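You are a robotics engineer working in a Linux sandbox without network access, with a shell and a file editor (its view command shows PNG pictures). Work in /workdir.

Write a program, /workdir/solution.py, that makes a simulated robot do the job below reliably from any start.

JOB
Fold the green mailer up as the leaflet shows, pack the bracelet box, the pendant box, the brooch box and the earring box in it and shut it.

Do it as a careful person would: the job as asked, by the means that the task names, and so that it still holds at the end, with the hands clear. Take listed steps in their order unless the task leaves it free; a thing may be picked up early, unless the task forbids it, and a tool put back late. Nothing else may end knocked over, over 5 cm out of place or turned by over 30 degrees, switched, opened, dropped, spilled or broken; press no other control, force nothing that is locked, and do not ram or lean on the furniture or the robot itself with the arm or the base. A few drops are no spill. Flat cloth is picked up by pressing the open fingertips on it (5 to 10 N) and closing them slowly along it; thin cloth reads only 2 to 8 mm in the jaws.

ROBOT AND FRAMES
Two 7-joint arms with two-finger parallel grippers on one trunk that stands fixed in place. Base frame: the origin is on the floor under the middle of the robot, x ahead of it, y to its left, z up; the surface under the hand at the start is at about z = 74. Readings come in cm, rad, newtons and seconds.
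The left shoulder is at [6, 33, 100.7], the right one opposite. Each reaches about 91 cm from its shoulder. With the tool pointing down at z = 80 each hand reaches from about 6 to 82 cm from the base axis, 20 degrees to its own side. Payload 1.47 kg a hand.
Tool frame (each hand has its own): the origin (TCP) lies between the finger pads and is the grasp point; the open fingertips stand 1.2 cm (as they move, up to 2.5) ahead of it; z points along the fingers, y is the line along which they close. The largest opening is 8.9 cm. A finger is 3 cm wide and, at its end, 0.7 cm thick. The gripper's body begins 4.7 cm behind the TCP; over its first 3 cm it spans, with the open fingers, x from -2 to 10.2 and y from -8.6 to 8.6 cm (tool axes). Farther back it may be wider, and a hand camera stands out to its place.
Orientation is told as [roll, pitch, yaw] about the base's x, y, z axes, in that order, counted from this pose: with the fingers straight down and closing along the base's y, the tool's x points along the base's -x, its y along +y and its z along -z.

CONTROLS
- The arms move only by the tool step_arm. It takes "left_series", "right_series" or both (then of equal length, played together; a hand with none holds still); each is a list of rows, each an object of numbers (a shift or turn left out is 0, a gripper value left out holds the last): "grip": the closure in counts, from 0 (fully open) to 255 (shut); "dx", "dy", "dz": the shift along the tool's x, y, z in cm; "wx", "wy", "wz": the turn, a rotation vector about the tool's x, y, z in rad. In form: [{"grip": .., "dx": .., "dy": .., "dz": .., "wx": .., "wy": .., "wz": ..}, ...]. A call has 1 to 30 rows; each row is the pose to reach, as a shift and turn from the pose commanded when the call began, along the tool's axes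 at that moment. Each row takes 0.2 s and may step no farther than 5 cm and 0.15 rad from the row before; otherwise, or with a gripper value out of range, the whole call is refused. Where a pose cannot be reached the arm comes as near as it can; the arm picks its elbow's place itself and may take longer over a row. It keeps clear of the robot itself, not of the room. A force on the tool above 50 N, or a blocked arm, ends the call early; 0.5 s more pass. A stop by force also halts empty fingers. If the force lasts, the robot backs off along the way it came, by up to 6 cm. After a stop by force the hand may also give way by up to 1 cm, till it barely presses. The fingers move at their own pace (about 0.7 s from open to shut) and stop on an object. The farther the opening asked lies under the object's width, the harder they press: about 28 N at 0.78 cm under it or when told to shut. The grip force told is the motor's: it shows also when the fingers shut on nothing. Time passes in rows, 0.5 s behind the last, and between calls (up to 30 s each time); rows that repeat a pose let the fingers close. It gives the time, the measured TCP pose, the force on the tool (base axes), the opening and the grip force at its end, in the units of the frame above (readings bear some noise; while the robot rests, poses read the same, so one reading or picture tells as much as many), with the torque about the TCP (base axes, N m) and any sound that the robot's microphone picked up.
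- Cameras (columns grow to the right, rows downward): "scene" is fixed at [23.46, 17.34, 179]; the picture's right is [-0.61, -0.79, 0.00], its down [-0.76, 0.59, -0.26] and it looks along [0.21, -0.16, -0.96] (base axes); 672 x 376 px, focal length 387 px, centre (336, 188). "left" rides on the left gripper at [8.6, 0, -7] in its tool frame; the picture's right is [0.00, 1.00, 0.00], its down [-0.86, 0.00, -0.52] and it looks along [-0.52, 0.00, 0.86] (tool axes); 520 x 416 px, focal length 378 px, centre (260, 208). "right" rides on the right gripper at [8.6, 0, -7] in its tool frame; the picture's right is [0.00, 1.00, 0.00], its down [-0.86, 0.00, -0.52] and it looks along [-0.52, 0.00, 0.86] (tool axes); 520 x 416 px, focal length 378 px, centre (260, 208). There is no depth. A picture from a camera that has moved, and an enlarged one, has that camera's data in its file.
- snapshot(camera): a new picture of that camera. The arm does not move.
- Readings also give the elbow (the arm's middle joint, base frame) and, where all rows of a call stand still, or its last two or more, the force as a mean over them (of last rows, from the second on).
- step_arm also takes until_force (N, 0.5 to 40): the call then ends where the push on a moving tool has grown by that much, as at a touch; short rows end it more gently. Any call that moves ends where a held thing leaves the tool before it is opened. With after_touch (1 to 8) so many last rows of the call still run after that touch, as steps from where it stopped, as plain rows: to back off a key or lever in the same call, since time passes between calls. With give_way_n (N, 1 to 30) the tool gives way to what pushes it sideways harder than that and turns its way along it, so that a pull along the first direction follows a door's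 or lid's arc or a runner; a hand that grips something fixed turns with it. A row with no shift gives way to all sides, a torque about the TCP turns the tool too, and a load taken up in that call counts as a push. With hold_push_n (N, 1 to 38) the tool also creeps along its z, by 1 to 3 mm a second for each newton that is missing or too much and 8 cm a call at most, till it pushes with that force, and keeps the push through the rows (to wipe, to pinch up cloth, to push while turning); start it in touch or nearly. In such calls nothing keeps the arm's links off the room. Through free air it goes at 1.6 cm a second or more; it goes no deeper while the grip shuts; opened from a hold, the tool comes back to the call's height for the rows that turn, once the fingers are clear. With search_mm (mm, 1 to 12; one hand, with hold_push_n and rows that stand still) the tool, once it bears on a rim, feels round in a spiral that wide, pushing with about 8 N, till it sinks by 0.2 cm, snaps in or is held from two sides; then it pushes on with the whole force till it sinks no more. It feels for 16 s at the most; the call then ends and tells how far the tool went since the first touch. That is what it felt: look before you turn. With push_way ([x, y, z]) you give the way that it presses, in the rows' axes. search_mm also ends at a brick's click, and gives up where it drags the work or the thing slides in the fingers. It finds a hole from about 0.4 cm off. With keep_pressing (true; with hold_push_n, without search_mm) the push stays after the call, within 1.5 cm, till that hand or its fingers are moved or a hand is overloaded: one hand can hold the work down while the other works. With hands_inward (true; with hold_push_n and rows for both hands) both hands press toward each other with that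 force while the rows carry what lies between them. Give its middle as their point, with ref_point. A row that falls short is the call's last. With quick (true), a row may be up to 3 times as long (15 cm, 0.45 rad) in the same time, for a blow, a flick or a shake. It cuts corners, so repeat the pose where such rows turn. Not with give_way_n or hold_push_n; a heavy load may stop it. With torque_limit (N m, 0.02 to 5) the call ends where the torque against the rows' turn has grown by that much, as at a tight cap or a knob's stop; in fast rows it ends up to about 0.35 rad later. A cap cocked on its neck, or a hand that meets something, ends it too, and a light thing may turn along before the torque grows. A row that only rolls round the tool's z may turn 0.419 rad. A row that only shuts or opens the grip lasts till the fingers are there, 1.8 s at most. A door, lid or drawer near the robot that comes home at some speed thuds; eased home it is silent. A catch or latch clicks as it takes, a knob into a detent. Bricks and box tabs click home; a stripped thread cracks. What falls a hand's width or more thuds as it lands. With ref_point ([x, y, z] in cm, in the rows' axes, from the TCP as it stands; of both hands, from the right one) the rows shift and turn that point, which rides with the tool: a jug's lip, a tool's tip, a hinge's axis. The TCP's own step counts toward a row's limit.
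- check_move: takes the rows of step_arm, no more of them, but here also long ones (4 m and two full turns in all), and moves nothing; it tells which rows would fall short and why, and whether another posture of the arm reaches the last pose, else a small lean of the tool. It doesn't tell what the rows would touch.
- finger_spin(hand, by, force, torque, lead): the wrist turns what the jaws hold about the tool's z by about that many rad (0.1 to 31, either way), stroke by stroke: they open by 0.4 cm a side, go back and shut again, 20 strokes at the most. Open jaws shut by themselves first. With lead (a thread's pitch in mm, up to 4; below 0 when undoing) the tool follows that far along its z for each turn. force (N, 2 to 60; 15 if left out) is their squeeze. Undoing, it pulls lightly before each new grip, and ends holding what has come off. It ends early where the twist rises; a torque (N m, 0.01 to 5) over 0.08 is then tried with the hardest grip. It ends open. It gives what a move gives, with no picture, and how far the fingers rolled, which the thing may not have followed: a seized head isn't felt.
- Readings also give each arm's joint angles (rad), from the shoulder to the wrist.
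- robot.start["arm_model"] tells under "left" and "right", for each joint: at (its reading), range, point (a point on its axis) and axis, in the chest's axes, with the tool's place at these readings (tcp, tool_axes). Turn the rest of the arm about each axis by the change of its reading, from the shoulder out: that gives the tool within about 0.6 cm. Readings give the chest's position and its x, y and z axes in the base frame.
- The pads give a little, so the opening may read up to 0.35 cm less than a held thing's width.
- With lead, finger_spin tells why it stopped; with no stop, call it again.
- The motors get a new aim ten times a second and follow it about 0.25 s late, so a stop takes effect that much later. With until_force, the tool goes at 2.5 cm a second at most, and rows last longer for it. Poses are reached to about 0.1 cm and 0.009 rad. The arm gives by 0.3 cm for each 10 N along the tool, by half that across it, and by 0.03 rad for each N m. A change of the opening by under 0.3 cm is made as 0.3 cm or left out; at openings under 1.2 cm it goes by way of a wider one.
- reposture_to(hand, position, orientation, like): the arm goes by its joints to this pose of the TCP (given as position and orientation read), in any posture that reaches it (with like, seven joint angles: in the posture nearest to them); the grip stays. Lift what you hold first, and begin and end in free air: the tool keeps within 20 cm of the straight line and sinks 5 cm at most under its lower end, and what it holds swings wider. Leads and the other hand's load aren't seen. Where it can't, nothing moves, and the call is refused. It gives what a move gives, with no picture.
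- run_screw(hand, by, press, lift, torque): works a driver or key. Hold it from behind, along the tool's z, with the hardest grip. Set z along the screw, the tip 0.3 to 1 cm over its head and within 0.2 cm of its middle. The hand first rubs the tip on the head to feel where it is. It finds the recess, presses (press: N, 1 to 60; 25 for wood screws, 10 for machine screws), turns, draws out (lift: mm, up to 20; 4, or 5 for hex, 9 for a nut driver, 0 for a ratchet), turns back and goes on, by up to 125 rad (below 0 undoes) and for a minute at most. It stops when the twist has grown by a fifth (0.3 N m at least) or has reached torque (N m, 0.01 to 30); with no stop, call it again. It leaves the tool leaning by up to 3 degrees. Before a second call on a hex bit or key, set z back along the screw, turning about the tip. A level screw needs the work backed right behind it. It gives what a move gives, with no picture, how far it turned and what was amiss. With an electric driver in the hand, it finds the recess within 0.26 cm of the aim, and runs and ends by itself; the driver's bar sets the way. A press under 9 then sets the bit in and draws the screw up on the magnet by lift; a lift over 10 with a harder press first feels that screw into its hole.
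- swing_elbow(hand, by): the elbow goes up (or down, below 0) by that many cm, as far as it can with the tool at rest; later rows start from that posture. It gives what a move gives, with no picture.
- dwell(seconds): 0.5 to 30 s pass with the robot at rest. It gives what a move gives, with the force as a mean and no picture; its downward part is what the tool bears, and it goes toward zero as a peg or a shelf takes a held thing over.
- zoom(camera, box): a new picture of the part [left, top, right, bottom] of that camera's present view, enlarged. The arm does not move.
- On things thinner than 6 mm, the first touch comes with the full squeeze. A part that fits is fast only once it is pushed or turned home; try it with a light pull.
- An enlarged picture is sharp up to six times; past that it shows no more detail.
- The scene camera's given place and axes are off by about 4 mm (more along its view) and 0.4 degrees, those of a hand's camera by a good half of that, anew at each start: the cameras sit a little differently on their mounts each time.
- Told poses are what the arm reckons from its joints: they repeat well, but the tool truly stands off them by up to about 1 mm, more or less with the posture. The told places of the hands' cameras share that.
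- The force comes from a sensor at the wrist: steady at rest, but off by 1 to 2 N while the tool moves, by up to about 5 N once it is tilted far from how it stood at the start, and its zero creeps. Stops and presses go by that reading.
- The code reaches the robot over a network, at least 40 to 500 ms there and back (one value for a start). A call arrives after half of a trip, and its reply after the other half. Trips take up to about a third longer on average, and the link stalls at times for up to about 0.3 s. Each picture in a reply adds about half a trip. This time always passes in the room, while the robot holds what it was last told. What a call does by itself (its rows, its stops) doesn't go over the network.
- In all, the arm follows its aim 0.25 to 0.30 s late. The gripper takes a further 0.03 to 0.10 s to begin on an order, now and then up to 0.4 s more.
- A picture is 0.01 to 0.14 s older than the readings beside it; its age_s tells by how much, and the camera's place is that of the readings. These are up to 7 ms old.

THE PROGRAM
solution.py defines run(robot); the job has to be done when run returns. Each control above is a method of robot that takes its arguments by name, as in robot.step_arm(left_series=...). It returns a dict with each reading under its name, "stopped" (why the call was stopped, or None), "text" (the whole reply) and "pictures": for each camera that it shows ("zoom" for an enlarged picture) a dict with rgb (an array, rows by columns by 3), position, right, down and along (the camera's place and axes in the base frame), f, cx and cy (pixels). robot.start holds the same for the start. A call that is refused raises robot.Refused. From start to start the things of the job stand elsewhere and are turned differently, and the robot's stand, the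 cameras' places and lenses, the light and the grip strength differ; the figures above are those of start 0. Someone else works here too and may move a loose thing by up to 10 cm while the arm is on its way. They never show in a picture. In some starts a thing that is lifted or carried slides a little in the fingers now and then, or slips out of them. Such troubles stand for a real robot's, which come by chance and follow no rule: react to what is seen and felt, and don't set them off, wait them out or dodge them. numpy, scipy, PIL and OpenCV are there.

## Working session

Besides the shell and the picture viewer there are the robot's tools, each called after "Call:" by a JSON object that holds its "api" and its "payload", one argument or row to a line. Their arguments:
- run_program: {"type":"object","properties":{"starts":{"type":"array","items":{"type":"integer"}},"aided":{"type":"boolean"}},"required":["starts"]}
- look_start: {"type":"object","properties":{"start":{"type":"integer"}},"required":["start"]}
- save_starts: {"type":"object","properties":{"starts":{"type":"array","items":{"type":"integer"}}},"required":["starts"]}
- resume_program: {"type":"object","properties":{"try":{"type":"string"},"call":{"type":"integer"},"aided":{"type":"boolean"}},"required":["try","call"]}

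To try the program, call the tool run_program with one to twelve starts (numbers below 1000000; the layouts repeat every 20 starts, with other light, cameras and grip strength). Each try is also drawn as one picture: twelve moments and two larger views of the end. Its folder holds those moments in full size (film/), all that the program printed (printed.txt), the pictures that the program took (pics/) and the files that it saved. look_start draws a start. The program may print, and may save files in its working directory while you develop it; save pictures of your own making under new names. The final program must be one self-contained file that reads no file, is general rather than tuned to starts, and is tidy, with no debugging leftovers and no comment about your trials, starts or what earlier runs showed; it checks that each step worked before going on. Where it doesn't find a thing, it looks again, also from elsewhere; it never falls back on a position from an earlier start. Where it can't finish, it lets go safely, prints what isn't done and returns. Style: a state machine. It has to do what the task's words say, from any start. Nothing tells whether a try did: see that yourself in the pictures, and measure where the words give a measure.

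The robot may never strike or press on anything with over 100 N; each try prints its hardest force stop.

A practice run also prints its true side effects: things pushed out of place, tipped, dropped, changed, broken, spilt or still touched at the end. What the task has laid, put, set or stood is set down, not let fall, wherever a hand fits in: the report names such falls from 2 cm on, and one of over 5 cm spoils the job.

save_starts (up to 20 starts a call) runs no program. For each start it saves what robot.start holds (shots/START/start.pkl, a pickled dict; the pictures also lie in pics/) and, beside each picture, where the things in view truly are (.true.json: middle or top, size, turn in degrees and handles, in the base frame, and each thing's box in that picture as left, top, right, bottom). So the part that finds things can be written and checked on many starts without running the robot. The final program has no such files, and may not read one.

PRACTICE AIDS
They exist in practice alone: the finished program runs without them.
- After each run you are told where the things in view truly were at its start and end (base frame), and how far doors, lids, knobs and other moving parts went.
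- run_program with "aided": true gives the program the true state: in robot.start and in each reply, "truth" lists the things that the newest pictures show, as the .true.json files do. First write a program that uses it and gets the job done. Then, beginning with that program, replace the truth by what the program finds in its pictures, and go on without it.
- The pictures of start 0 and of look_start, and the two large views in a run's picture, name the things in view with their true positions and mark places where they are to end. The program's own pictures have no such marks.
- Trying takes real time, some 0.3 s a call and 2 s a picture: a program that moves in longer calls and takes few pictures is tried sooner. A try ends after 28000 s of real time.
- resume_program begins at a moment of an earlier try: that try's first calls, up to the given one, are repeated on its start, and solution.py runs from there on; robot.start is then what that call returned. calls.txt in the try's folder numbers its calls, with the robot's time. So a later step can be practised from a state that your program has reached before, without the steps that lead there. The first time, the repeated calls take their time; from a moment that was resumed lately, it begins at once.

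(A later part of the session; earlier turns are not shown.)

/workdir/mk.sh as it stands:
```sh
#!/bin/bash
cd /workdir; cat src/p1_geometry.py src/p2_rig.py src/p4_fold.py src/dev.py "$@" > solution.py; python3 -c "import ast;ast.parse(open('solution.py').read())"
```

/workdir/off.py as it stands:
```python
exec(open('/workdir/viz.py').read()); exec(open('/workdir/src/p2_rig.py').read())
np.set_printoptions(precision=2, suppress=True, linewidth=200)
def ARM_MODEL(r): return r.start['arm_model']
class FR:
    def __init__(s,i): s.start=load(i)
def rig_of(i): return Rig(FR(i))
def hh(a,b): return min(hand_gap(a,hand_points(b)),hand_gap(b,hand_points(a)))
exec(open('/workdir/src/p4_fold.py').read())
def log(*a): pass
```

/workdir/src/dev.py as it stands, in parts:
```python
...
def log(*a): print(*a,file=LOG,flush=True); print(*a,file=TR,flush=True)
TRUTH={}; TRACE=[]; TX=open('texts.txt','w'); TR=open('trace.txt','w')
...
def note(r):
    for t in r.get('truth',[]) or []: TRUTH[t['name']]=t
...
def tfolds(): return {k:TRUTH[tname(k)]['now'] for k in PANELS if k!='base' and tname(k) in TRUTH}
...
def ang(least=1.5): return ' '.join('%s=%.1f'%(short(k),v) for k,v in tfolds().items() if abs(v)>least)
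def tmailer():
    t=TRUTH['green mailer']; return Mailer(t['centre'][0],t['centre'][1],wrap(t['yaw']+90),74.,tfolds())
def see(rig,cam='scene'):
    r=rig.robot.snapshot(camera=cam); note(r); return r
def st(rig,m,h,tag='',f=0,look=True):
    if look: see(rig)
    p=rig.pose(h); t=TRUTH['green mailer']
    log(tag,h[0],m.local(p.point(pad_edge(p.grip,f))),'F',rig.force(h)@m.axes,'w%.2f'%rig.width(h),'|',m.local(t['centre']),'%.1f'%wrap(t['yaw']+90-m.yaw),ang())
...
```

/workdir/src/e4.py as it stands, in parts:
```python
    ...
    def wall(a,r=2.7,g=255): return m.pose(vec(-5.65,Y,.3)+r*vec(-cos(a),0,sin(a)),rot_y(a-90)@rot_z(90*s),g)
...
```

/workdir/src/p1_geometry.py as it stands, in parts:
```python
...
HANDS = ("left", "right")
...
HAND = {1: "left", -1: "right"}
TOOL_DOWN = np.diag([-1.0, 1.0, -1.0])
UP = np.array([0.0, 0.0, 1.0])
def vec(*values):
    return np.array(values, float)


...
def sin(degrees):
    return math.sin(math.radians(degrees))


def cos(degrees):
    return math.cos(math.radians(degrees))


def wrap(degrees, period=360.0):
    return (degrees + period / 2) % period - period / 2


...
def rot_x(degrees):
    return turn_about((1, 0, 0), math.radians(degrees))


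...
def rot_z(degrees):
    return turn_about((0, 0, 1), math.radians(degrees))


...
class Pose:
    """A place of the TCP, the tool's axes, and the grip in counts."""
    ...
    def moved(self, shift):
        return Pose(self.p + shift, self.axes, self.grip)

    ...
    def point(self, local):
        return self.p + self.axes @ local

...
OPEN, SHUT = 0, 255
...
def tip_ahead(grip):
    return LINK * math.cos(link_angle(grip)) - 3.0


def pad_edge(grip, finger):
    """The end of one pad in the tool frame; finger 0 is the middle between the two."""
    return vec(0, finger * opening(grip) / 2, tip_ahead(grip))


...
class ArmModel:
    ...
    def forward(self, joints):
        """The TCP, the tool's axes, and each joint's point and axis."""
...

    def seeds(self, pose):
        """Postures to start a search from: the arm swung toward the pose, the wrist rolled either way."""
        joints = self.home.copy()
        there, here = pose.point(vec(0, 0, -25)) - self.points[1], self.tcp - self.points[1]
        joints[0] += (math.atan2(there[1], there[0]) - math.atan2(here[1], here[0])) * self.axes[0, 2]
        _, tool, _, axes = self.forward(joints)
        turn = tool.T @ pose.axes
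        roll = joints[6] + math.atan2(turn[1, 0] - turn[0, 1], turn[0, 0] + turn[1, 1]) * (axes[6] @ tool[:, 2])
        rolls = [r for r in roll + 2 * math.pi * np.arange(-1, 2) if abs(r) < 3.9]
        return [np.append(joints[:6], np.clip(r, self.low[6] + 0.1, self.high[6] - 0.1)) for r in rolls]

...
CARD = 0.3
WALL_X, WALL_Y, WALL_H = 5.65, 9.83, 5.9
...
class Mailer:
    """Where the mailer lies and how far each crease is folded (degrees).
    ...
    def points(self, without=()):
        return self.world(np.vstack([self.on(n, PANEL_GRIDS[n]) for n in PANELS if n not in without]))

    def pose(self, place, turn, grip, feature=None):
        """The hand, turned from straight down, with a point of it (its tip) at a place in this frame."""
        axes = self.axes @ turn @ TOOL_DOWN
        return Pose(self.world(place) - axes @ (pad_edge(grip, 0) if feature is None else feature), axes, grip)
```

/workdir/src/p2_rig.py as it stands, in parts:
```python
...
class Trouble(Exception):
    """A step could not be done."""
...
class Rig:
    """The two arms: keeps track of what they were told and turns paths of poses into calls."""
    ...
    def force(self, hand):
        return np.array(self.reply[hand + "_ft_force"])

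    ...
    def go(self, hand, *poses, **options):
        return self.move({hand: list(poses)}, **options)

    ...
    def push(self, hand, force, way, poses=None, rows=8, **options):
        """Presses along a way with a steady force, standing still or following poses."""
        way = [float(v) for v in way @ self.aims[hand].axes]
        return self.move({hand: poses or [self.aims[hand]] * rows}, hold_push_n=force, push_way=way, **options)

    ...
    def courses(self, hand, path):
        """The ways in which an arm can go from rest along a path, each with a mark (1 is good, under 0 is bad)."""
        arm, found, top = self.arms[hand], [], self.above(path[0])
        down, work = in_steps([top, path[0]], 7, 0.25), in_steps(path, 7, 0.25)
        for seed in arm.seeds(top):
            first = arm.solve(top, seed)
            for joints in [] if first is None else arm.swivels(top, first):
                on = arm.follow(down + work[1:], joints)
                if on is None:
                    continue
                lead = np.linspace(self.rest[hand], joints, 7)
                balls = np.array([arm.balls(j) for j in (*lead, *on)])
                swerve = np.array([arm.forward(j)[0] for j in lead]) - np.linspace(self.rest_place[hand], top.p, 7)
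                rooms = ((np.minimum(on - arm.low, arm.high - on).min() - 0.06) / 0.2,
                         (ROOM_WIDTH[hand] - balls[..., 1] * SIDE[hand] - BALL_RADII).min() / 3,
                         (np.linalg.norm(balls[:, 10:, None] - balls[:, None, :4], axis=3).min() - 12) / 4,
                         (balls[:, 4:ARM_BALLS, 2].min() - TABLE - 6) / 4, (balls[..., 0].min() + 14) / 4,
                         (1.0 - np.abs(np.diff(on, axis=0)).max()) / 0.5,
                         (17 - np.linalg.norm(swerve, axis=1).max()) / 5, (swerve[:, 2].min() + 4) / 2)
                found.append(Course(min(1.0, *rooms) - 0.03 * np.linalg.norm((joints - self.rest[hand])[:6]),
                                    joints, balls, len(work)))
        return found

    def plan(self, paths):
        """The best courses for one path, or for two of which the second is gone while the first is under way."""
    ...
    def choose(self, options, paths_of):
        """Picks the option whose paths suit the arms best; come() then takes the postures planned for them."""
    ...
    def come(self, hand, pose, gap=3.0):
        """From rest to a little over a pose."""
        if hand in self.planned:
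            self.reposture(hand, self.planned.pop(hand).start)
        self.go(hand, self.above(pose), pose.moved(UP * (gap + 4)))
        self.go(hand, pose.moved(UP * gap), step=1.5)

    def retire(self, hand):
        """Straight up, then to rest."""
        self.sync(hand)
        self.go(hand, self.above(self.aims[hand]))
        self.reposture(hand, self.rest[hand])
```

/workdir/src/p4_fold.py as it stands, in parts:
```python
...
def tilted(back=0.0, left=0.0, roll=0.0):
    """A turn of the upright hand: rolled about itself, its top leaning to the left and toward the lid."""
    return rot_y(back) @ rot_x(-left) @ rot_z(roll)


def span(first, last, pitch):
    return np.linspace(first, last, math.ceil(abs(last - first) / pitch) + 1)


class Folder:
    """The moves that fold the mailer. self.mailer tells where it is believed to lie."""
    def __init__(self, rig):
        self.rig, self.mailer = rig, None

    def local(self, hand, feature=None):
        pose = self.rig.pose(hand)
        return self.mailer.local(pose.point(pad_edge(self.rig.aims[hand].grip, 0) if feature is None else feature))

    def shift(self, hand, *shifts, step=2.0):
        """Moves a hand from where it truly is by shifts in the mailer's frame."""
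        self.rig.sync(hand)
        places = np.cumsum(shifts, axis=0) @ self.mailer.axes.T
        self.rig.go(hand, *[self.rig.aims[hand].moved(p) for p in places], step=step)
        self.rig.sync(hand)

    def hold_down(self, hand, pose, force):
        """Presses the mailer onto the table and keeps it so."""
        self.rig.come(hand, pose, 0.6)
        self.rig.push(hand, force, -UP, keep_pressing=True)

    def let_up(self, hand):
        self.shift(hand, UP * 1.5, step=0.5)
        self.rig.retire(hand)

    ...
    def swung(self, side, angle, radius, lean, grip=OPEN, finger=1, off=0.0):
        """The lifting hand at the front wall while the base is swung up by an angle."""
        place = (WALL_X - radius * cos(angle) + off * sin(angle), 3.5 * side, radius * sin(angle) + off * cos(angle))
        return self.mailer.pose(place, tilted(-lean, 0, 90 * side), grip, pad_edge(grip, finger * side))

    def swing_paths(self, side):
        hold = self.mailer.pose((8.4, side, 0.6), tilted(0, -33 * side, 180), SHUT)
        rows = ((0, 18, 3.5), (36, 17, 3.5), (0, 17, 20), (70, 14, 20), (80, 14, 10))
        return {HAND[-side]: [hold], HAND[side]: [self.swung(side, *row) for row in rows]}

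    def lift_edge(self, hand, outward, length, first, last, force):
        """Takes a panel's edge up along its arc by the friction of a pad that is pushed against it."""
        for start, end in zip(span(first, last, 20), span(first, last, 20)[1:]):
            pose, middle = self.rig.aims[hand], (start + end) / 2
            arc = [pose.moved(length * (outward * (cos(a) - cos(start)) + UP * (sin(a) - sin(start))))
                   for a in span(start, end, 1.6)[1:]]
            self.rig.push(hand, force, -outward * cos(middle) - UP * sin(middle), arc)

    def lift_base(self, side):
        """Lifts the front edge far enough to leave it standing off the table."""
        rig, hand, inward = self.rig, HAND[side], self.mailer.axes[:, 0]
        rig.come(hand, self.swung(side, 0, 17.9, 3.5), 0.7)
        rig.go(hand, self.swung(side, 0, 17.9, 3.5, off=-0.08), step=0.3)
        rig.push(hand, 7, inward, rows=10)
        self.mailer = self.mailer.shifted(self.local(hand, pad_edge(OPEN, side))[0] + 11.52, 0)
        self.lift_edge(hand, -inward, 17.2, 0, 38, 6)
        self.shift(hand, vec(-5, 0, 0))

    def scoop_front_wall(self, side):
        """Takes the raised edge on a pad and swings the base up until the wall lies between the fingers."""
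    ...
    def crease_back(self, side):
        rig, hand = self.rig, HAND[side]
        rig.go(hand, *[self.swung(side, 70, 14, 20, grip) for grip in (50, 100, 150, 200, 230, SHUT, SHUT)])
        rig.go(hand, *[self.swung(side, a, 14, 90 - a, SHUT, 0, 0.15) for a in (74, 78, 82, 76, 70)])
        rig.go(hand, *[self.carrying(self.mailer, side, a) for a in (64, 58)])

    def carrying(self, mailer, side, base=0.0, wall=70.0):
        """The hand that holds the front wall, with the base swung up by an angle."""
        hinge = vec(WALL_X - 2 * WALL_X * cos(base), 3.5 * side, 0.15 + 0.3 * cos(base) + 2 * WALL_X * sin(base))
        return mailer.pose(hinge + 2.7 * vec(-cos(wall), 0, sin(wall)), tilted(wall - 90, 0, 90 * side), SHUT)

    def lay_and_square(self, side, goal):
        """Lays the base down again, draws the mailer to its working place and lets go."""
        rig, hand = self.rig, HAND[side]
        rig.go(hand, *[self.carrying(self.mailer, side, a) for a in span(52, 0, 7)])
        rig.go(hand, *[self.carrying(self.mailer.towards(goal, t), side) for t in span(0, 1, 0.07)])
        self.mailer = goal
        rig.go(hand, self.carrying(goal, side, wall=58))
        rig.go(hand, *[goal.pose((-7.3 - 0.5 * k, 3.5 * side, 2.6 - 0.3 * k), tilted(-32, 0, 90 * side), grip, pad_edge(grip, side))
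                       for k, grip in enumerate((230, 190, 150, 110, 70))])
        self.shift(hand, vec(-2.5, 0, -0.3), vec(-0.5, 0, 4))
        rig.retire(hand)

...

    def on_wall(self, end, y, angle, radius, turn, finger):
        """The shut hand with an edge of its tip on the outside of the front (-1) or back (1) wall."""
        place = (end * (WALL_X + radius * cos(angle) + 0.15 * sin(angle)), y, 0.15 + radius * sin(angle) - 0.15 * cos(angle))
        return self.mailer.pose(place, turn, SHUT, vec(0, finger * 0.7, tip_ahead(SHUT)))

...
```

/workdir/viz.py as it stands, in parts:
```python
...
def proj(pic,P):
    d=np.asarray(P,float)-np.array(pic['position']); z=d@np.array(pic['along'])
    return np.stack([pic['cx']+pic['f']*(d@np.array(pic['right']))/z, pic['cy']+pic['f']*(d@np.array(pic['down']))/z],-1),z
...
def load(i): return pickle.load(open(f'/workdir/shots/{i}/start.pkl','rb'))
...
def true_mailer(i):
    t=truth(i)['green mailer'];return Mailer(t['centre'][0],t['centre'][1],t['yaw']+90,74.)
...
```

```bash
cd /workdir; python3 - <<'E'
s=open('src/p1_geometry.py').read()
s=s.replace('''    def seeds(self, pose):
        """Postures to start a search from: the arm swung toward the pose, the wrist rolled either way."""
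        joints = self.home.copy()
        there, here = pose.point(vec(0, 0, -25)) - self.points[1], self.tcp - self.points[1]
''','''    def seeds(self, pose, joints):
        """Postures to start a search from: the arm swung toward the pose, the wrist rolled either way."""
        joints = joints.copy()
        there, here = pose.point(vec(0, 0, -25)) - self.points[1], self.forward(joints)[0] - self.points[1]
''')
open('src/p1_geometry.py','w').write(s)
s=open('src/p2_rig.py').read()
s=s.replace("arm.seeds(top)","arm.seeds(top, self.rest[hand])")
open('src/p2_rig.py','w').write(s)
s=open('src/p4_fold.py').read()
s=s.replace("self.rig, self.mailer = rig, None","self.rig, self.mailer, self.roll = rig, None, 1")
s=s.replace("tilted(-lean, 0, 90 * side), grip, pad_edge(grip, finger * side))","tilted(-lean, 0, 90 * self.roll), grip, pad_edge(grip, finger * self.roll))")
s=s.replace("pad_edge(OPEN, side))[0]","pad_edge(OPEN, self.roll))[0]")
s=s.replace("tilted(wall - 90, 0, 90 * side), SHUT)","tilted(wall - 90, 0, 90 * self.roll), SHUT)")
s=s.replace("tilted(-32, 0, 90 * side), grip, pad_edge(grip, side))","tilted(-32, 0, 90 * self.roll), grip, pad_edge(grip, self.roll))")
s=s.replace('''    def swing_paths(self, side):
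''','''    def swing_paths(self, option):
        side, self.roll = option
''')
open('src/p4_fold.py','w').write(s)
E
cat > t1.py <<'E'
exec(open('/workdir/off.py').read())
import time
for i in range(20):
    rig=rig_of(i); f=Folder(rig); m=f.mailer=true_mailer(i); m.yaw=wrap(m.yaw); out=[]; t=time.time()
    x,y=m.origin[:2]; goal=Mailer(min(x,max(x-5,38)),y*.5,0,74,{'back':35})
    for s in (1,-1):
      for r in (s,-s):
        out.append(HAND[s][0]); P=f.swing_paths((s,r))
        out+= [round(rig.plan(P)[0],2)]
        out.append('(%.2f)'%rig.plan({HAND[s]:P[HAND[s]]+[f.carrying(m,s,50),f.carrying(m,s),f.carrying(goal,s),f.carrying(goal,s,wall=58)]})[0])
    print(i,m.origin[:2],round(m.yaw),*out,round(time.time()-t,1))
E
python3 t1.py
```

```text
0 [35.7  1.6] -36 l 0.14 (-0.15) l 0.19 (-0.15) r -0.68 (1.06) r 0.06 (-0.04) 1.2
1 [36.1  9.5] -38 l 0.19 (0.04) l 0.19 (0.04) r -0.72 (1.06) r 0.58 (0.48) 1.2
2 [ 34.1 -12.5] 22 l -0.06 (1.06) l 0.71 (0.48) r -0.34 (-0.43) r -0.34 (-0.44) 1.2
3 [35.1 -8.5] 2 l 0.26 (1.07) l 1.14 (1.03) r 0.04 (0.68) r 0.44 (0.09) 1.1
4 [31.3 -7.6] -8 l 0.11 (0.98) l 0.96 (-0.16) r -0.01 (0.87) r 0.32 (0.22) 1.3
5 [42.2 -2.5] 12 l -0.52 (1.07) l 1.13 (1.06) r 0.04 (0.71) r 1.02 (0.02) 1.1
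6 [39.   2.3] -2 l -0.05 (0.57) l 0.67 (0.57) r -0.17 (0.97) r 1.04 (0.69) 1.1
7 [ 37.6 -14.8] 13 l 0.01 (1.06) l 1.01 (0.73) r 0.26 (0.20) r 0.0 (-0.09) 0.9
8 [44.8  7.7] -11 l 0.21 (0.65) l 0.76 (0.64) r -0.6 (1.07) r 1.06 (0.84) 1.1
9 [39.4 -6.5] 34 l -0.73 (1.07) l 0.74 (0.57) r 0.25 (0.87) r 0.97 (0.48) 1.2
10 [36.4  3.4] -36 l 0.03 (0.92) l 1.07 (0.91) r -0.7 (1.07) r 0.3 (0.14) 1.2
11 [42.   9.4] 2 l -0.07 (0.81) l 0.91 (0.81) r -0.48 (1.07) r 1.14 (1.05) 1.1
12 [45.5 -8.3] -7 l -0.39 (1.07) l 1.15 (1.02) r -0.15 (0.85) r 0.8 (0.71) 0.9
13 [43.3 -3. ] 5 l -0.46 (1.07) l 1.15 (1.06) r -0.0 (0.83) r 1.11 (0.38) 1.1
14 [34.7 -9.2] 11 l 0.03 (1.07) l 1.13 (0.46) r 0.26 (0.31) r 0.1 (-0.02) 1.1
15 [56.6  4.3] -26 l 0.25 (1.04) l 1.15 (1.04) r -0.01 (1.05) r 1.12 (1.03) 1.1
16 [40.7 -4.4] -21 l 0.26 (1.00) l 1.15 (0.72) r -0.45 (1.04) r 0.52 (0.42) 1.2
17 [43.1 -6.3] -27 l 0.26 (1.05) l 1.15 (1.04) r -0.31 (1.04) r 0.8 (0.71) 1.2
18 [40.9  2.6] 0 l -0.21 (0.72) l 0.82 (0.72) r -0.21 (0.98) r 1.13 (0.96) 1.1
19 [39.5  4.3] 7 l -0.25 (0.67) l 0.54 (0.44) r -0.4 (0.95) r 1.14 (0.85) 1.1
```

```bash
cd /workdir; python3 - <<'E'
s=open('src/p4_fold.py').read()
s=s.replace('''        return {HAND[-side]: [hold], HAND[side]: [self.swung(side, *row) for row in rows]}
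''','''        carry = [self.carrying(self.mailer, side), self.carrying(self.goal, side), self.carrying(self.goal, side, wall=58)]
        return {HAND[-side]: [hold], HAND[side]: [self.swung(side, *row) for row in rows] + carry}
''')
s=s.replace('''    def lay_and_square(self, side, goal):
        """Lays the base down again, draws the mailer to its working place and lets go."""
        rig, hand = self.rig, HAND[side]
''','''    def lay_and_square(self, side):
        """Lays the base down again, draws the mailer to its working place and lets go."""
        rig, hand, goal = self.rig, HAND[side], self.goal
''')
i=s.index("    def on_wall(self")
s=s[:i]+'''    def on_wall(self, end, y, angle, radius, back, left=0.0):
        """The shut hand with an edge of its tip on the outside of the front (-1) or back (1) wall."""
        place = (end * (WALL_X + radius * cos(angle) + 0.15 * sin(angle)), y, 0.15 + radius * sin(angle) - 0.15 * cos(angle))
        return self.mailer.pose(place, tilted(back, left, 90 * self.roll), SHUT, self.pressing_edge(end))

    def pressing_edge(self, end):
        return vec(0, end * self.roll * 0.7, tip_ahead(SHUT))

    def press_wall(self, hand, end, y, back, angle):
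        """Presses a wall that is folded far over on, until its measured angle is the one asked."""
        rig, aim, reached = self.rig, 133.0, 133.0
        for _ in range(6):
            aim += min(10.0, angle - reached + 0.5)
            rig.go(hand, self.on_wall(end, y, aim, 5.1, back), step=0.3)
            x, _, z = self.local(hand, self.pressing_edge(end))
            reached = math.degrees(math.atan2(z - 0.15, end * x - WALL_X)) + 1.7
            log('   press',round(aim,1),round(reached,1),rig.force(hand)@self.mailer.axes); see(rig); log('     ',ang(),self.mailer.local(TRUTH['green mailer']['centre']))
            if reached > angle - 0.7 or np.linalg.norm(rig.force(hand)) > 34:
                break
        rig.go(hand, *[self.on_wall(end, y, a, 5.1, back) for a in span(aim, 130, 5)])

    def on_flap(self, side):
        return self.mailer.pose((0, 18.8 * side, CARD), tilted(roll=-90 * side), 20)

    def back_wall_path(self, option):
        side, self.roll, lean = option

        def at(angle, radius):
            back, left = np.interp(angle, (60, 130), (-8, 8)), np.interp(angle, (50, 100), (lean * side, 0))
            return self.on_wall(1, -2.0 * side, angle, radius, back, left)
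        start = self.mailer.folds["back"]
        path = [at(start, 23.8).moved(UP * -3.5)] + [at(a, 22.2).moved(UP * -2.5 * cos(a)) for a in span(start + 5, 60, 6)]
        path += [at(a, np.interp(a, (60, 90), (21, 19.5))) for a in span(68, 133, 6)]
        return path + [at(133, r) for r in (15, 10, 5.1)]

    def raise_back_wall(self, angle):
        rig = self.rig
        option = rig.choose([(s, r * s, lean) for lean in (0, 20, 38) for r in (-1, 1) for s in (1, -1)],
                            lambda o: {HAND[-o[0]]: [self.on_flap(-o[0])], HAND[o[0]]: self.back_wall_path(o)[::3]})
        side, hand, path = option[0], HAND[option[0]], self.back_wall_path(option)
        self.hold_down(HAND[-side], self.on_flap(-side), 33)
        rig.come(hand, path[0])
        rig.go(hand, path[0], step=1.5); st(rig,self.mailer,hand,'hook')
        rig.go(hand, *path[1:6]); st(rig,self.mailer,hand,'o1')
        rig.go(hand, *path[6:-3]); st(rig,self.mailer,hand,'over')
        rig.go(hand, *path[-3:], step=2.5); st(rig,self.mailer,hand,'down')
        self.press_wall(hand, 1, -2.0 * side, 8, angle)
        rig.go(hand, *path[:-16:-1])
        rig.retire(hand); st(rig,self.mailer,hand,'BACK')
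        self.let_up(HAND[-side])

    def front_wall_path(self, option):
        side, self.roll = option

        def at(angle, radius=5.1):
            return self.on_wall(-1, -3.5 * side, angle, radius, np.interp(angle, (40, 110), (-32, -18)))
        return [at(10, 8.5)] + [at(a) for a in span(14, 133, 8)]

    def raise_front_wall(self, angle):
        rig = self.rig
        option = rig.choose([(s, r * s) for r in (-1, 1) for s in (1, -1)],
                            lambda o: {HAND[-o[0]]: [self.on_flap(-o[0])], HAND[o[0]]: self.front_wall_path(o)[::4]})
        side, hand, path = option[0], HAND[option[0]], self.front_wall_path(option)
        self.hold_down(HAND[-side], self.on_flap(-side), 33)
        rig.come(hand, path[0])
        rig.go(hand, *path, step=1.5); st(rig,self.mailer,hand,'over')
        self.press_wall(hand, -1, -3.5 * side, -18, angle)
        rig.go(hand, *path[:-9:-1])
        self.shift(hand, vec(-1.5, 0, 0))
        rig.retire(hand); st(rig,self.mailer,hand,'FRONT')
        self.let_up(HAND[-side])

    def break_back_crease(self):
        rig = self.rig
        option = rig.choose([(s, r * s) for r in (-1, 1) for s in (1, -1)], self.swing_paths)
        side, hold = option[0], self.swing_paths(option)[HAND[-option[0]]][0]; F=HAND[side]
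        self.hold_down(HAND[-side], hold, 28)
        self.lift_base(side); st(rig,self.mailer,F,'lifted')
        if tfolds()['back']<2: raise Trouble('no lift')
        self.scoop_front_wall(side); st(rig,self.mailer,F,'scooped')
        self.crease_back(side); st(rig,self.mailer,F,'creased')
        self.let_up(HAND[-side]); st(rig,self.mailer,F,'up')
        self.lay_and_square(side); st(rig,self.mailer,F,'laid')
'''
open('src/p4_fold.py','w').write(s)
E
cat > src/e6.py <<'E'
def run(robot):
    note(robot.start); rig=Rig(robot); f=Folder(rig); TRACE.append(f); see(rig); m=f.mailer=tmailer()
    try:
        for h in HANDS: rig.retire(h)
        x,y=m.origin[:2]; f.goal=Mailer(min(x,max(x-5,38)),y*.5,0,74)
        f.break_back_crease(); f.mailer=tmailer()
        f.raise_back_wall(150); see(rig); f.mailer=tmailer()
        f.raise_front_wall(150); st(rig,f.mailer,'left','end')
    except Trouble as t: log('TROUBLE',t)
E
./mk.sh src/e6.py
```

```text
(no output)
```

Call:
{"api": "run_program", "payload": {
  "starts": [13],
  "aided": true
}}

```text
start 13: the program ran to its end; ended at 34 s after 18 calls; force stops 0; side effects: mailer back is still touched; picture: runs/027_start13/film.png
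truly, at the start (base frame, cm): green mailer middle [43.3, -3.0, 74.1], turned -85.0 degrees; bracelet box middle [55.6, 29.5, 74.8], turned 41.0 degrees; green mailer inside top [43.7, -3.0, 74.3], turned -85.0 degrees; pendant box middle [77.2, -25.9, 74.8], turned 49.0 degrees; brooch box middle [50.8, -37.5, 74.8], turned -171.0 degrees; earring box middle [34.5, 28.8, 74.8], turned -2.0 degrees; green mailer left inner wall middle [41.5, 16.2, 74.1], turned to 0.0 degrees (shut 90.0, open 0.0); green mailer left wall top middle [41.8, 13.0, 74.1], turned to 0.0 degrees (shut 90.0, open 0.0); green mailer right wall top middle [44.8, -19.0, 74.1], turned to 0.0 degrees (shut 90.0, open 0.0); green mailer right outer wall middle [44.5, -15.7, 74.1], turned to -0.0 degrees (shut 90.0, open 0.0); green mailer right inner wall middle [45.1, -22.2, 74.1], turned to 0.0 degrees (shut 90.0, open 0.0); green mailer left back ear middle [50.6, 9.7, 74.1], turned to 0.0 degrees (shut 90.0, open 0.0); green mailer right front ear middle [36.0, -15.7, 74.1], turned to -0.0 degrees (shut 90.0, open 0.0); green mailer left outer wall middle [42.1, 9.7, 74.1], turned to -0.0 degrees (shut 90.0, open 0.0); green mailer right back ear middle [52.9, -14.1, 74.1], turned to 0.0 degrees (shut 90.0, open 0.0); green mailer left lid wing middle [59.3, 9.4, 74.1], turned to 0.0 degrees (shut 90.0, open 0.0)
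truly, at the end (base frame, cm): green mailer middle [43.6, -2.8, 74.2], turned -85.0 degrees; bracelet box middle [55.6, 29.5, 74.8], turned 41.0 degrees; green mailer inside top [44.0, -2.8, 74.3], turned -85.0 degrees; pendant box middle [77.2, -25.9, 74.8], turned 49.0 degrees; brooch box middle [50.8, -37.5, 74.8], turned -171.0 degrees; earring box middle [34.5, 28.8, 74.8], turned -2.0 degrees; green mailer back wall middle [52.2, -2.1, 74.1], turned to 0.1 degrees (shut 90.0, open 0.0); green mailer lid middle [60.6, -1.3, 74.2], turned to 0.0 degrees (shut 90.0, open 0.0); green mailer front wall middle [35.1, -3.6, 74.2], turned to 0.0 degrees (shut 90.0, open 0.0); green mailer left back ear middle [50.9, 9.9, 74.2], turned to 0.0 degrees (shut 90.0, open 0.0); green mailer left front ear middle [34.1, 8.3, 74.2], turned to 0.0 degrees (shut 90.0, open 0.0); green mailer right lid wing middle [61.6, -12.1, 74.2], turned to 0.0 degrees (shut 90.0, open 0.0); green mailer left lid wing middle [59.6, 9.5, 74.2], turned to 0.0 degrees (shut 90.0, open 0.0); green mailer right outer wall middle [44.8, -15.6, 74.2], turned to 0.0 degrees (shut 90.0, open 0.0); green mailer left outer wall middle [42.4, 9.9, 74.2], turned to 0.0 degrees (shut 90.0, open 0.0); green mailer tuck flap middle [68.6, -0.5, 74.2], turned to -0.0 degrees (shut 90.0, open 0.0)
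truly, parts that move: green mailer left inner wall turns from 90 (shut) to 0 (open) degrees: 0 at the start, 0 to 0 on the way, 0 at the end; green mailer left wall top turns from 90 (shut) to 0 (open) degrees: 0 at the start, 0 to 0 on the way, -0 at the end; green mailer right wall top turns from 90 (shut) to 0 (open) degrees: 0 at the start, 0 to 0 on the way, 0 at the end; green mailer right outer wall turns from 90 (shut) to 0 (open) degrees: -0 at the start, -0 to -0 on the way, 0 at the end; green mailer right inner wall turns from 90 (shut) to 0 (open) degrees: 0 at the start, 0 to 0 on the way, 0 at the end; green mailer left back ear turns from 90 (shut) to 0 (open) degrees: 0 at the start, 0 to 0 on the way, 0 at the end; green mailer right front ear turns from 90 (shut) to 0 (open) degrees: -0 at the start, -0 to -0 on the way, -0 at the end; green mailer left outer wall turns from 90 (shut) to 0 (open) degrees: -0 at the start, -0 to 2.4 on the way, 0 at the end
```

```bash
cd /workdir; d=$(ls -d runs/*|tail -1); cat $d/log.txt
```

```text
  option (1, -1) 1.15
lifted l [-6.11  3.61  9.64] F [-0.16  0.42 -0.4 ] w8.90 | [0.36 0.17 0.2 ] 0.0 
TROUBLE no lift
```

```bash
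cd /workdir; d=$(ls -d runs/*|tail -1); cat $d/trace.txt
```

```text
      step_arm l 1 [ 6.91 26.16 25.84] F [ 0.1  -0.01 -0.1 ] w8.90 {}
      reposture_to l 0 [-2.31 34.34 27.8 ] F [-0.16  0.52  0.3 ] w8.90 {}
      step_arm r 1 [ -2.43 -15.74  26.83] F [-0.35 -0.57 -0.2 ] w8.90 {}
      reposture_to r 0 [ -7.77 -27.46  27.81] F [-0.68  0.26 -0.2 ] w8.90 {}
  option (1, -1) 1.15
      reposture_to r 0 [ 8.35  0.38 26.  ] F [-0.53 -0.35 -0.2 ] w8.90 {}
      step_arm r 6 [8.51 0.95 5.25] F [0.03 0.4  0.5 ] w0.00 {}
      step_arm r 3 [8.49 0.99 1.14] F [0.02 0.2  0.3 ] w0.00 {}
      step_arm r 8 [8.55 1.04 0.35] F [-9.77 -6.07 28.2 ] w0.00 {'hold_push_n': np.int64(28), 'push_way': array([0.  , 0.54, 0.84])}
      reposture_to l 0 [-7.9   3.47 25.87] F [-0.11 -0.09 -0.1 ] w8.90 {}
      step_arm l 7 [-7.94  3.61  4.92] F [-0.09  0.11 -0.2 ] w8.90 {}
      step_arm l 3 [-7.97  3.59  0.95] F [-0.17  0.32 -0.2 ] w8.90 {}
      step_arm l 3 [-7.92  3.56  0.39] F [-0.59  0.15  4.3 ] w8.93 {}
      step_arm l 10 [-7.12  3.51  0.38] F [-4.66  0.71  7.9 ] w8.93 {'hold_push_n': np.int64(7), 'push_way': array([-0.  ,  1.  ,  0.06])}
      step_arm l 12 [-5.97  3.64  5.57] F [-5.42  1.18 -0.4 ] w8.90 {'hold_push_n': np.int64(6), 'push_way': array([0.  , 0.98, 0.21])}
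      step_arm l 12 [-1.12  3.6   9.7 ] F [-0.2   0.02 -0.3 ] w8.90 {'hold_push_n': np.int64(6), 'push_way': array([0.  , 0.85, 0.52])}
      step_arm l 3 [-6.11  3.61  9.64] F [-0.16  0.42 -0.4 ] w8.90 {}
lifted l [-6.11  3.61  9.64] F [-0.16  0.42 -0.4 ] w8.90 | [0.36 0.17 0.2 ] 0.0 
TROUBLE no lift
```

```bash
cd /workdir; python3 - <<'E'
s=open('src/p4_fold.py').read()
s=s.replace('''        for start, end in zip(span(first, last, 20), span(first, last, 20)[1:]):
''','''        for start, end in zip(span(first, last, 32), span(first, last, 32)[1:]):
''').replace("span(start, end, 1.6)[1:]]","span(start, end, 2.2)[1:]]")
s=s.replace("rig.push(hand, 7, inward, rows=10)","rig.push(hand, 10, inward, rows=10)").replace("self.lift_edge(hand, -inward, 17.2, 0, 38, 6)","self.lift_edge(hand, -inward, 17.2, 0, 32, 10); st(rig,self.mailer,hand,'top')")
s=s.replace("if tfolds()['back']<2:","if tfolds()['back']<1:")
open('src/p4_fold.py','w').write(s)
E
./mk.sh src/e6.py
```

```text
(no output)
```

Call:
{"api": "run_program", "payload": {
  "starts": [13],
  "aided": true
}}

```text
start 13: the program ran to its end; ended at 114 s after 72 calls; force stops 0; side effects: mailer right dust is still touched; picture: runs/028_start13/film.png
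truly, at the start (base frame, cm): green mailer middle [43.3, -3.0, 74.1], turned -85.0 degrees; bracelet box middle [55.6, 29.5, 74.8], turned 41.0 degrees; green mailer inside top [43.7, -3.0, 74.3], turned -85.0 degrees; pendant box middle [77.2, -25.9, 74.8], turned 49.0 degrees; brooch box middle [50.8, -37.5, 74.8], turned -171.0 degrees; earring box middle [34.5, 28.8, 74.8], turned -2.0 degrees; green mailer left inner wall middle [41.5, 16.2, 74.1], turned to 0.0 degrees (shut 90.0, open 0.0); green mailer left wall top middle [41.8, 13.0, 74.1], turned to 0.0 degrees (shut 90.0, open 0.0); green mailer right wall top middle [44.8, -19.0, 74.1], turned to 0.0 degrees (shut 90.0, open 0.0); green mailer right outer wall middle [44.5, -15.7, 74.1], turned to -0.0 degrees (shut 90.0, open 0.0); green mailer right inner wall middle [45.1, -22.2, 74.1], turned to 0.0 degrees (shut 90.0, open 0.0); green mailer left back ear middle [50.6, 9.7, 74.1], turned to 0.0 degrees (shut 90.0, open 0.0); green mailer right front ear middle [36.0, -15.7, 74.1], turned to -0.0 degrees (shut 90.0, open 0.0); green mailer left outer wall middle [42.1, 9.7, 74.1], turned to -0.0 degrees (shut 90.0, open 0.0); green mailer right back ear middle [52.9, -14.1, 74.1], turned to 0.0 degrees (shut 90.0, open 0.0); green mailer left lid wing middle [59.3, 9.4, 74.1], turned to 0.0 degrees (shut 90.0, open 0.0)
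truly, at the end (base frame, cm): green mailer middle [38.9, -1.3, 74.2], turned -90.0 degrees; bracelet box middle [55.6, 29.5, 74.8], turned 41.0 degrees; pendant box middle [77.2, -25.9, 74.8], turned 49.0 degrees; brooch box middle [50.8, -37.5, 74.8], turned -171.0 degrees; earring box middle [34.5, 28.8, 74.8], turned -2.0 degrees; green mailer right inner wall middle [38.9, -20.6, 74.2], turned to 0.2 degrees (shut 90.0, open 0.0); green mailer right wall top middle [38.9, -17.4, 74.2], turned to -0.2 degrees (shut 90.0, open 0.0); green mailer right outer wall middle [38.9, -14.1, 74.2], turned to 0.0 degrees (shut 90.0, open 0.0); green mailer right back ear middle [43.2, -13.2, 76.7], turned to -8.7 degrees (shut 90.0, open 0.0); green mailer right front ear middle [30.9, -13.2, 75.8], turned to -0.0 degrees (shut 90.0, open 0.0); green mailer right lid wing middle [37.7, -12.1, 83.3], turned to -1.1 degrees (shut 90.0, open 0.0); green mailer back wall middle [42.8, -1.3, 76.6], turned to 125.4 degrees (shut 90.0, open 0.0); green mailer lid middle [37.7, -1.3, 83.3], turned to 3.2 degrees (shut 90.0, open 0.0); green mailer front wall middle [30.9, -1.2, 75.8], turned to 35.5 degrees (shut 90.0, open 0.0); green mailer tuck flap middle [32.6, -1.3, 89.5], turned to 1.2 degrees (shut 90.0, open 0.0); green mailer left lid wing middle [37.7, 9.6, 83.3], turned to 0.1 degrees (shut 90.0, open 0.0)
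truly, parts that move: green mailer left inner wall turns from 90 (shut) to 0 (open) degrees: 0 at the start, 0 to 0 on the way, -0 at the end; green mailer left wall top turns from 90 (shut) to 0 (open) degrees: 0 at the start, 0 to 0 on the way, -0 at the end; green mailer right wall top turns from 90 (shut) to 0 (open) degrees: 0 at the start, -0.4 to 0.1 on the way, -0.2 at the end; green mailer right outer wall turns from 90 (shut) to 0 (open) degrees: -0 at the start, -0.8 to 3.5 on the way, 0 at the end; green mailer right inner wall turns from 90 (shut) to 0 (open) degrees: 0 at the start, 0 to 0.5 on the way, 0.2 at the end; green mailer left back ear turns from 90 (shut) to 0 (open) degrees: 0 at the start, -22.2 to 0.1 on the way, -22.2 at the end; green mailer right front ear turns from 90 (shut) to 0 (open) degrees: -0 at the start, -0 to -0 on the way, -0 at the end; green mailer left outer wall turns from 90 (shut) to 0 (open) degrees: -0 at the start, -0 to 3.4 on the way, 0.5 at the end
```

```bash
cd /workdir; d=$(ls -d runs/*|tail -1); cat $d/log.txt
```

```text
  option (1, -1) 1.15
top l [-4.19  3.69  9.15] F [-5.76  1.91  1.3 ] w8.93 | [1.12 0.09 2.8 ] 0.0 fr=8.0 ba=27.5 Lo=3.0 Ro=3.0
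lifted l [-8.8   3.57  9.2 ] F [-0.14  0.71 -0.1 ] w8.90 | [0.52 0.15 0.5 ] 0.0 ba=3.8
scooped l [ 5.1   3.49 14.71] F [-2.75  0.64 -0.6 ] w8.90 | [4.04 0.14 5.5 ] 0.0 fr=5.9 ba=67.1 Lbe=-1.9 Lo=2.9 Rbe=-2.0 Ro=3.0
creased l [-0.9   3.66 12.09] F [  8.29  -1.63 -12.6 ] w0.32 | [3.14 0.22 5.  ] 0.0 fr=11.9 ba=56.3 Lo=2.9 Ro=3.0
up l [-1.15  3.54 12.45] F [0.52 0.26 0.1 ] w0.29 | [2.73 0.15 5.2 ] 0.0 fr=10.5 ba=56.9 li=1.7 Lo=2.4
laid l [-0.26 32.51 27.  ] F [-0.2  0.1  0.1] w6.43 | [0.8 0.2 0.1] 0.0 fr=35.6 ba=29.0 li=1.7
  option (1, -1, 0) 1.12
hook l [27.32 -1.94  8.19] F [ 0.2  0.1 -0.1] w0.00 | [0.  0.  0.2] 0.0 fr=35.6 ba=29.0
o1 l [19.26 -1.95 16.74] F [ 1.1 -0.2  0.3] w0.00 | [-0.1  0.   0.2] 0.0 fr=35.6 ba=53.8 li=4.5
over l [-6.8  -1.92 14.37] F [ 0.6 -0.3  1.1] w0.00 | [-0.1  0.   0.2] 0.0 fr=35.6 ba=124.8 li=10.2 tu=3.7 Rw=-22.9
down l [ 3.05 -1.99  3.9 ] F [1.1 0.6 0.9] w0.00 | [-0.1  0.   0.2] 0.0 fr=35.5 ba=129.5 li=3.1 Rw=-17.0
   press 143.0 137.9 [3.9 1.2 4.1]
      fr=35.5 ba=134.5 Rw=-23.3 [-0.1  0.   0.2]
   press 153.0 142.8 [ 3.4  3.8 10.4]
      fr=35.5 ba=139.0 Rbe=-4.1 Rw=-7.0 [-0.1  0.   0.1]
   press 160.7 146.7 [ 3.1  5.4 16.1]
      fr=35.5 ba=142.7 Rbe=-11.3 Rw=-7.0 [-0.1  0.   0.1]
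   press 164.5 149.3 [ 3.7  3.7 17.4]
      fr=35.5 ba=145.2 Lbe=-17.8 Rbe=-17.8 Rw=-7.0 [-0.1  0.   0.1]
   press 165.7 150.7 [ 2.6  5.4 18.7]
      fr=35.5 ba=146.8 Lbe=-22.2 Rbe=-22.2 Rw=-7.0 [-0.1  0.   0.1]
BACK l [-1.07 32.3  26.49] F [-0.3  0.4  0.1] w0.00 | [-0.1  0.1  0.2] 0.0 fr=35.5 ba=125.5 li=3.2 Lbe=-22.2 Rbe=-8.7
   STOP step_arm stopped in row 3 (right hand): the held thing left the tool; the commanded pose is now the measured one
TROUBLE stopped in row 3 (right hand): the held thing left the tool
```

```bash
cd /workdir; d=$(ls -d runs/*|tail -1); ls $d/pics | grep png | tr '\n' ' '; python3 - <<E
import cv2,glob,numpy as np
fs=sorted(glob.glob('$d/pics/*scene.png'))[-10:]
fs=[fs[i] for i in (0,1,2,3,8,9)]
ims=[cv2.resize(cv2.imread(f)[90:340,170:470],None,fx=1.6,fy=1.6,interpolation=cv2.INTER_CUBIC) for f in fs]
cv2.imwrite('v/a.png',np.vstack([np.hstack(ims[:3]),np.hstack(ims[3:])]))
E
```

```text
000_left.png 000_right.png 000_scene.png 001_scene.png 021_scene.png 023_scene.png 032_scene.png 036_scene.png 040_scene.png 050_scene.png 061_scene.png 063_scene.png 065_scene.png 067_scene.png 069_scene.png 071_scene.png 073_scene.png 075_scene.png 077_scene.png 083_scene.png 
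```

View /workdir/v/a.png

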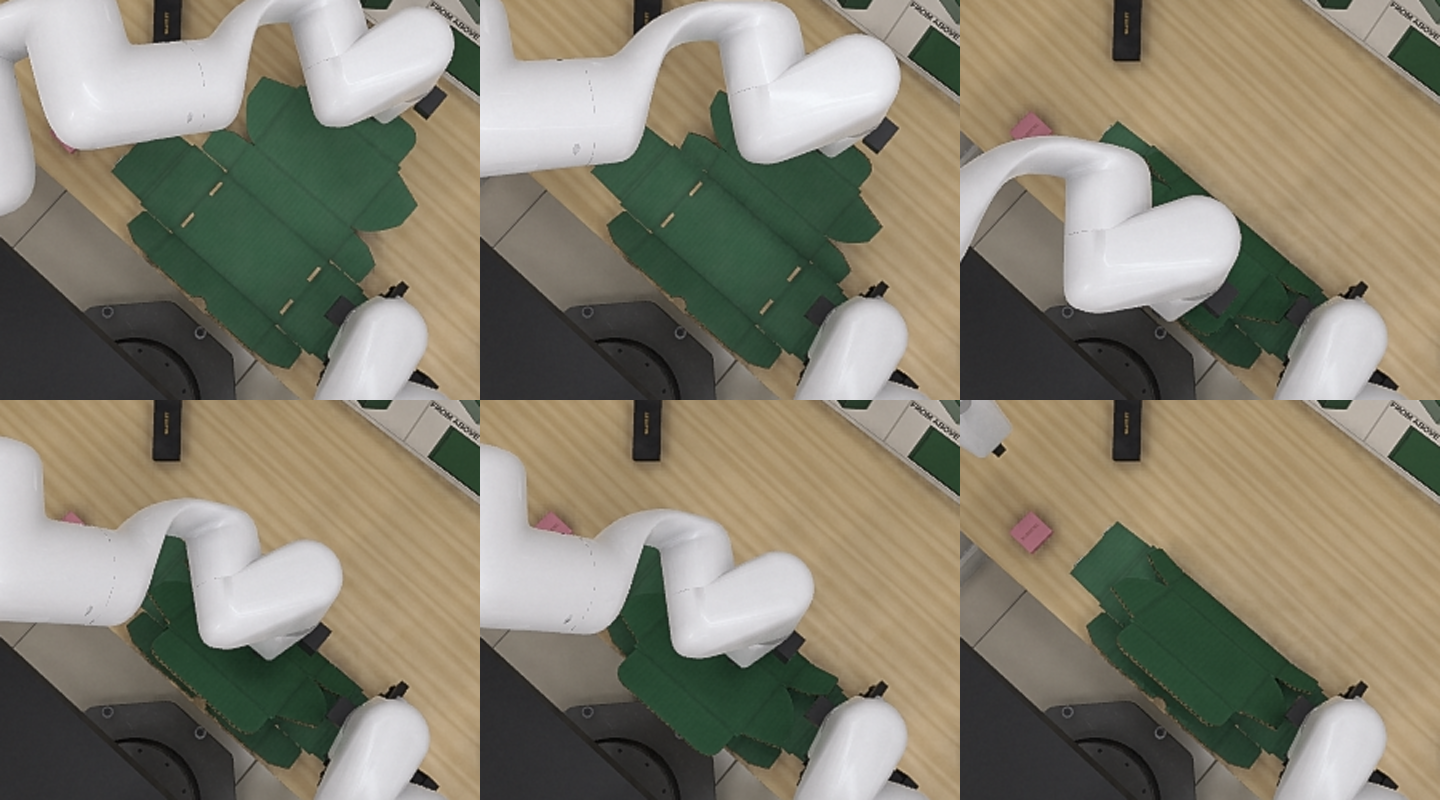

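```bash
cd /workdir; d=runs/028_start13; cat > /tmp/a.py <<E
exec(open('/workdir/off.py').read())
ims=[]
m=Mailer(39.0,-1.3,0,74)
f=Folder(None); f.mailer=m
for n,pose in (('061',f.on_flap(-1)),('069',None)):
    pic=json.load(open('$d/pics/%s_scene.json'%n)); im=cv2.imread('$d/pics/%s_scene.png'%n)
    if n=='061': print(pic)
    if pose is None:
        f.roll=-1; pose=m.pose((2.7,-2,3.5),tilted(8,0,-90),255)
    pic={k:np.array(v) if isinstance(v,list) else v for k,v in pic.items()}
    c,_=proj(pic,pose.point(vec(-4,0,-15))); k=9; x0,y0=int(c[0]-35),int(c[1]-35)
    big=cv2.resize(im[y0:y0+70,x0:x0+70],None,fx=k,fy=k,interpolation=cv2.INTER_CUBIC)
    for z,col in((-12,(0,0,255)),(-16,(0,255,255)),(-20,(255,255,0))):
        for x in(-4,-6,-8):
            for y in(-2,0,2):
                u,_=proj(pic,pose.point(vec(x,y,z))); cv2.circle(big,(int((u[0]-x0)*k),int((u[1]-y0)*k)),3,col,-1)
    ims.append(big)
cv2.imwrite('v/a.png',np.hstack(ims))
E
python3 /tmp/a.py
```

```text
{'position': [32.48, -8.9, 183.37], 'right': [0.6555, -0.7552, 0.0], 'down': [-0.7386, -0.6411, -0.2084], 'along': [0.1574, 0.1366, -0.978], 'f': 484.1, 'cx': 336.0, 'cy': 188.0, 'age_s': 0.09}
```

View /workdir/v/a.png

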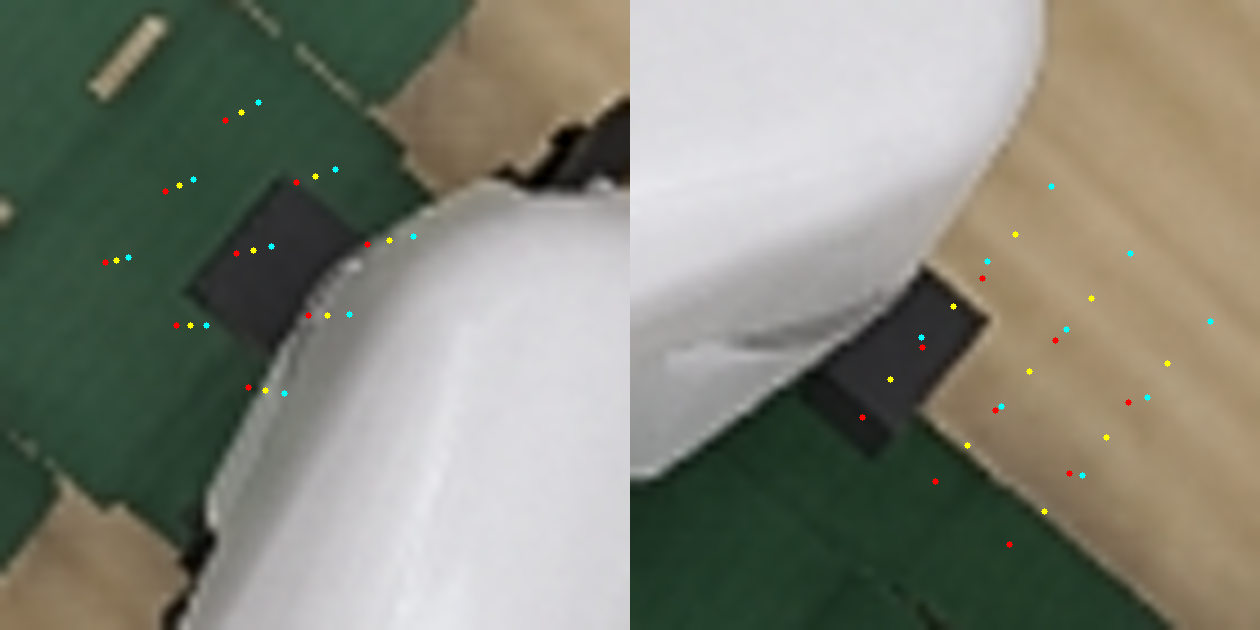

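```bash
cd /workdir; cat > src/e7.py <<'E'
def run(robot):
    import pickle
    rig=Rig(robot); out=[]
    for h in HANDS: rig.retire(h)
    L=Pose((42,14,112),rot_x(-62)@rot_z(90)@rot_z(180)@TOOL_DOWN,0)
    L=Pose((42,14,108),rot_x(-62)@rot_z(-90)@TOOL_DOWN,0)
    cam=L.axes@vec(-.52,0,.86); log(cam)
    if abs(cam[2])>.3: L=Pose((42,16,104),rot_x(-118)@rot_z(-90)@TOOL_DOWN,0); log(L.axes@vec(-.52,0,.86))
    rig.choose([0],lambda o:{'left':[L]}); rig.come('left',L,0)
    for roll,g in ((180,0),(90,255)):
        R=Pose((42,-22,100),rot_z(roll)@TOOL_DOWN,g)
        rig.go('right',R); r=robot.snapshot(camera='left'); out.append((dict(r['pictures']['left']),rig.pose('right').p,rig.pose('right').axes,g))
    pickle.dump(out,open('look.pkl','wb'))
E
./mk.sh src/e7.py
```

```text
(no output)
```

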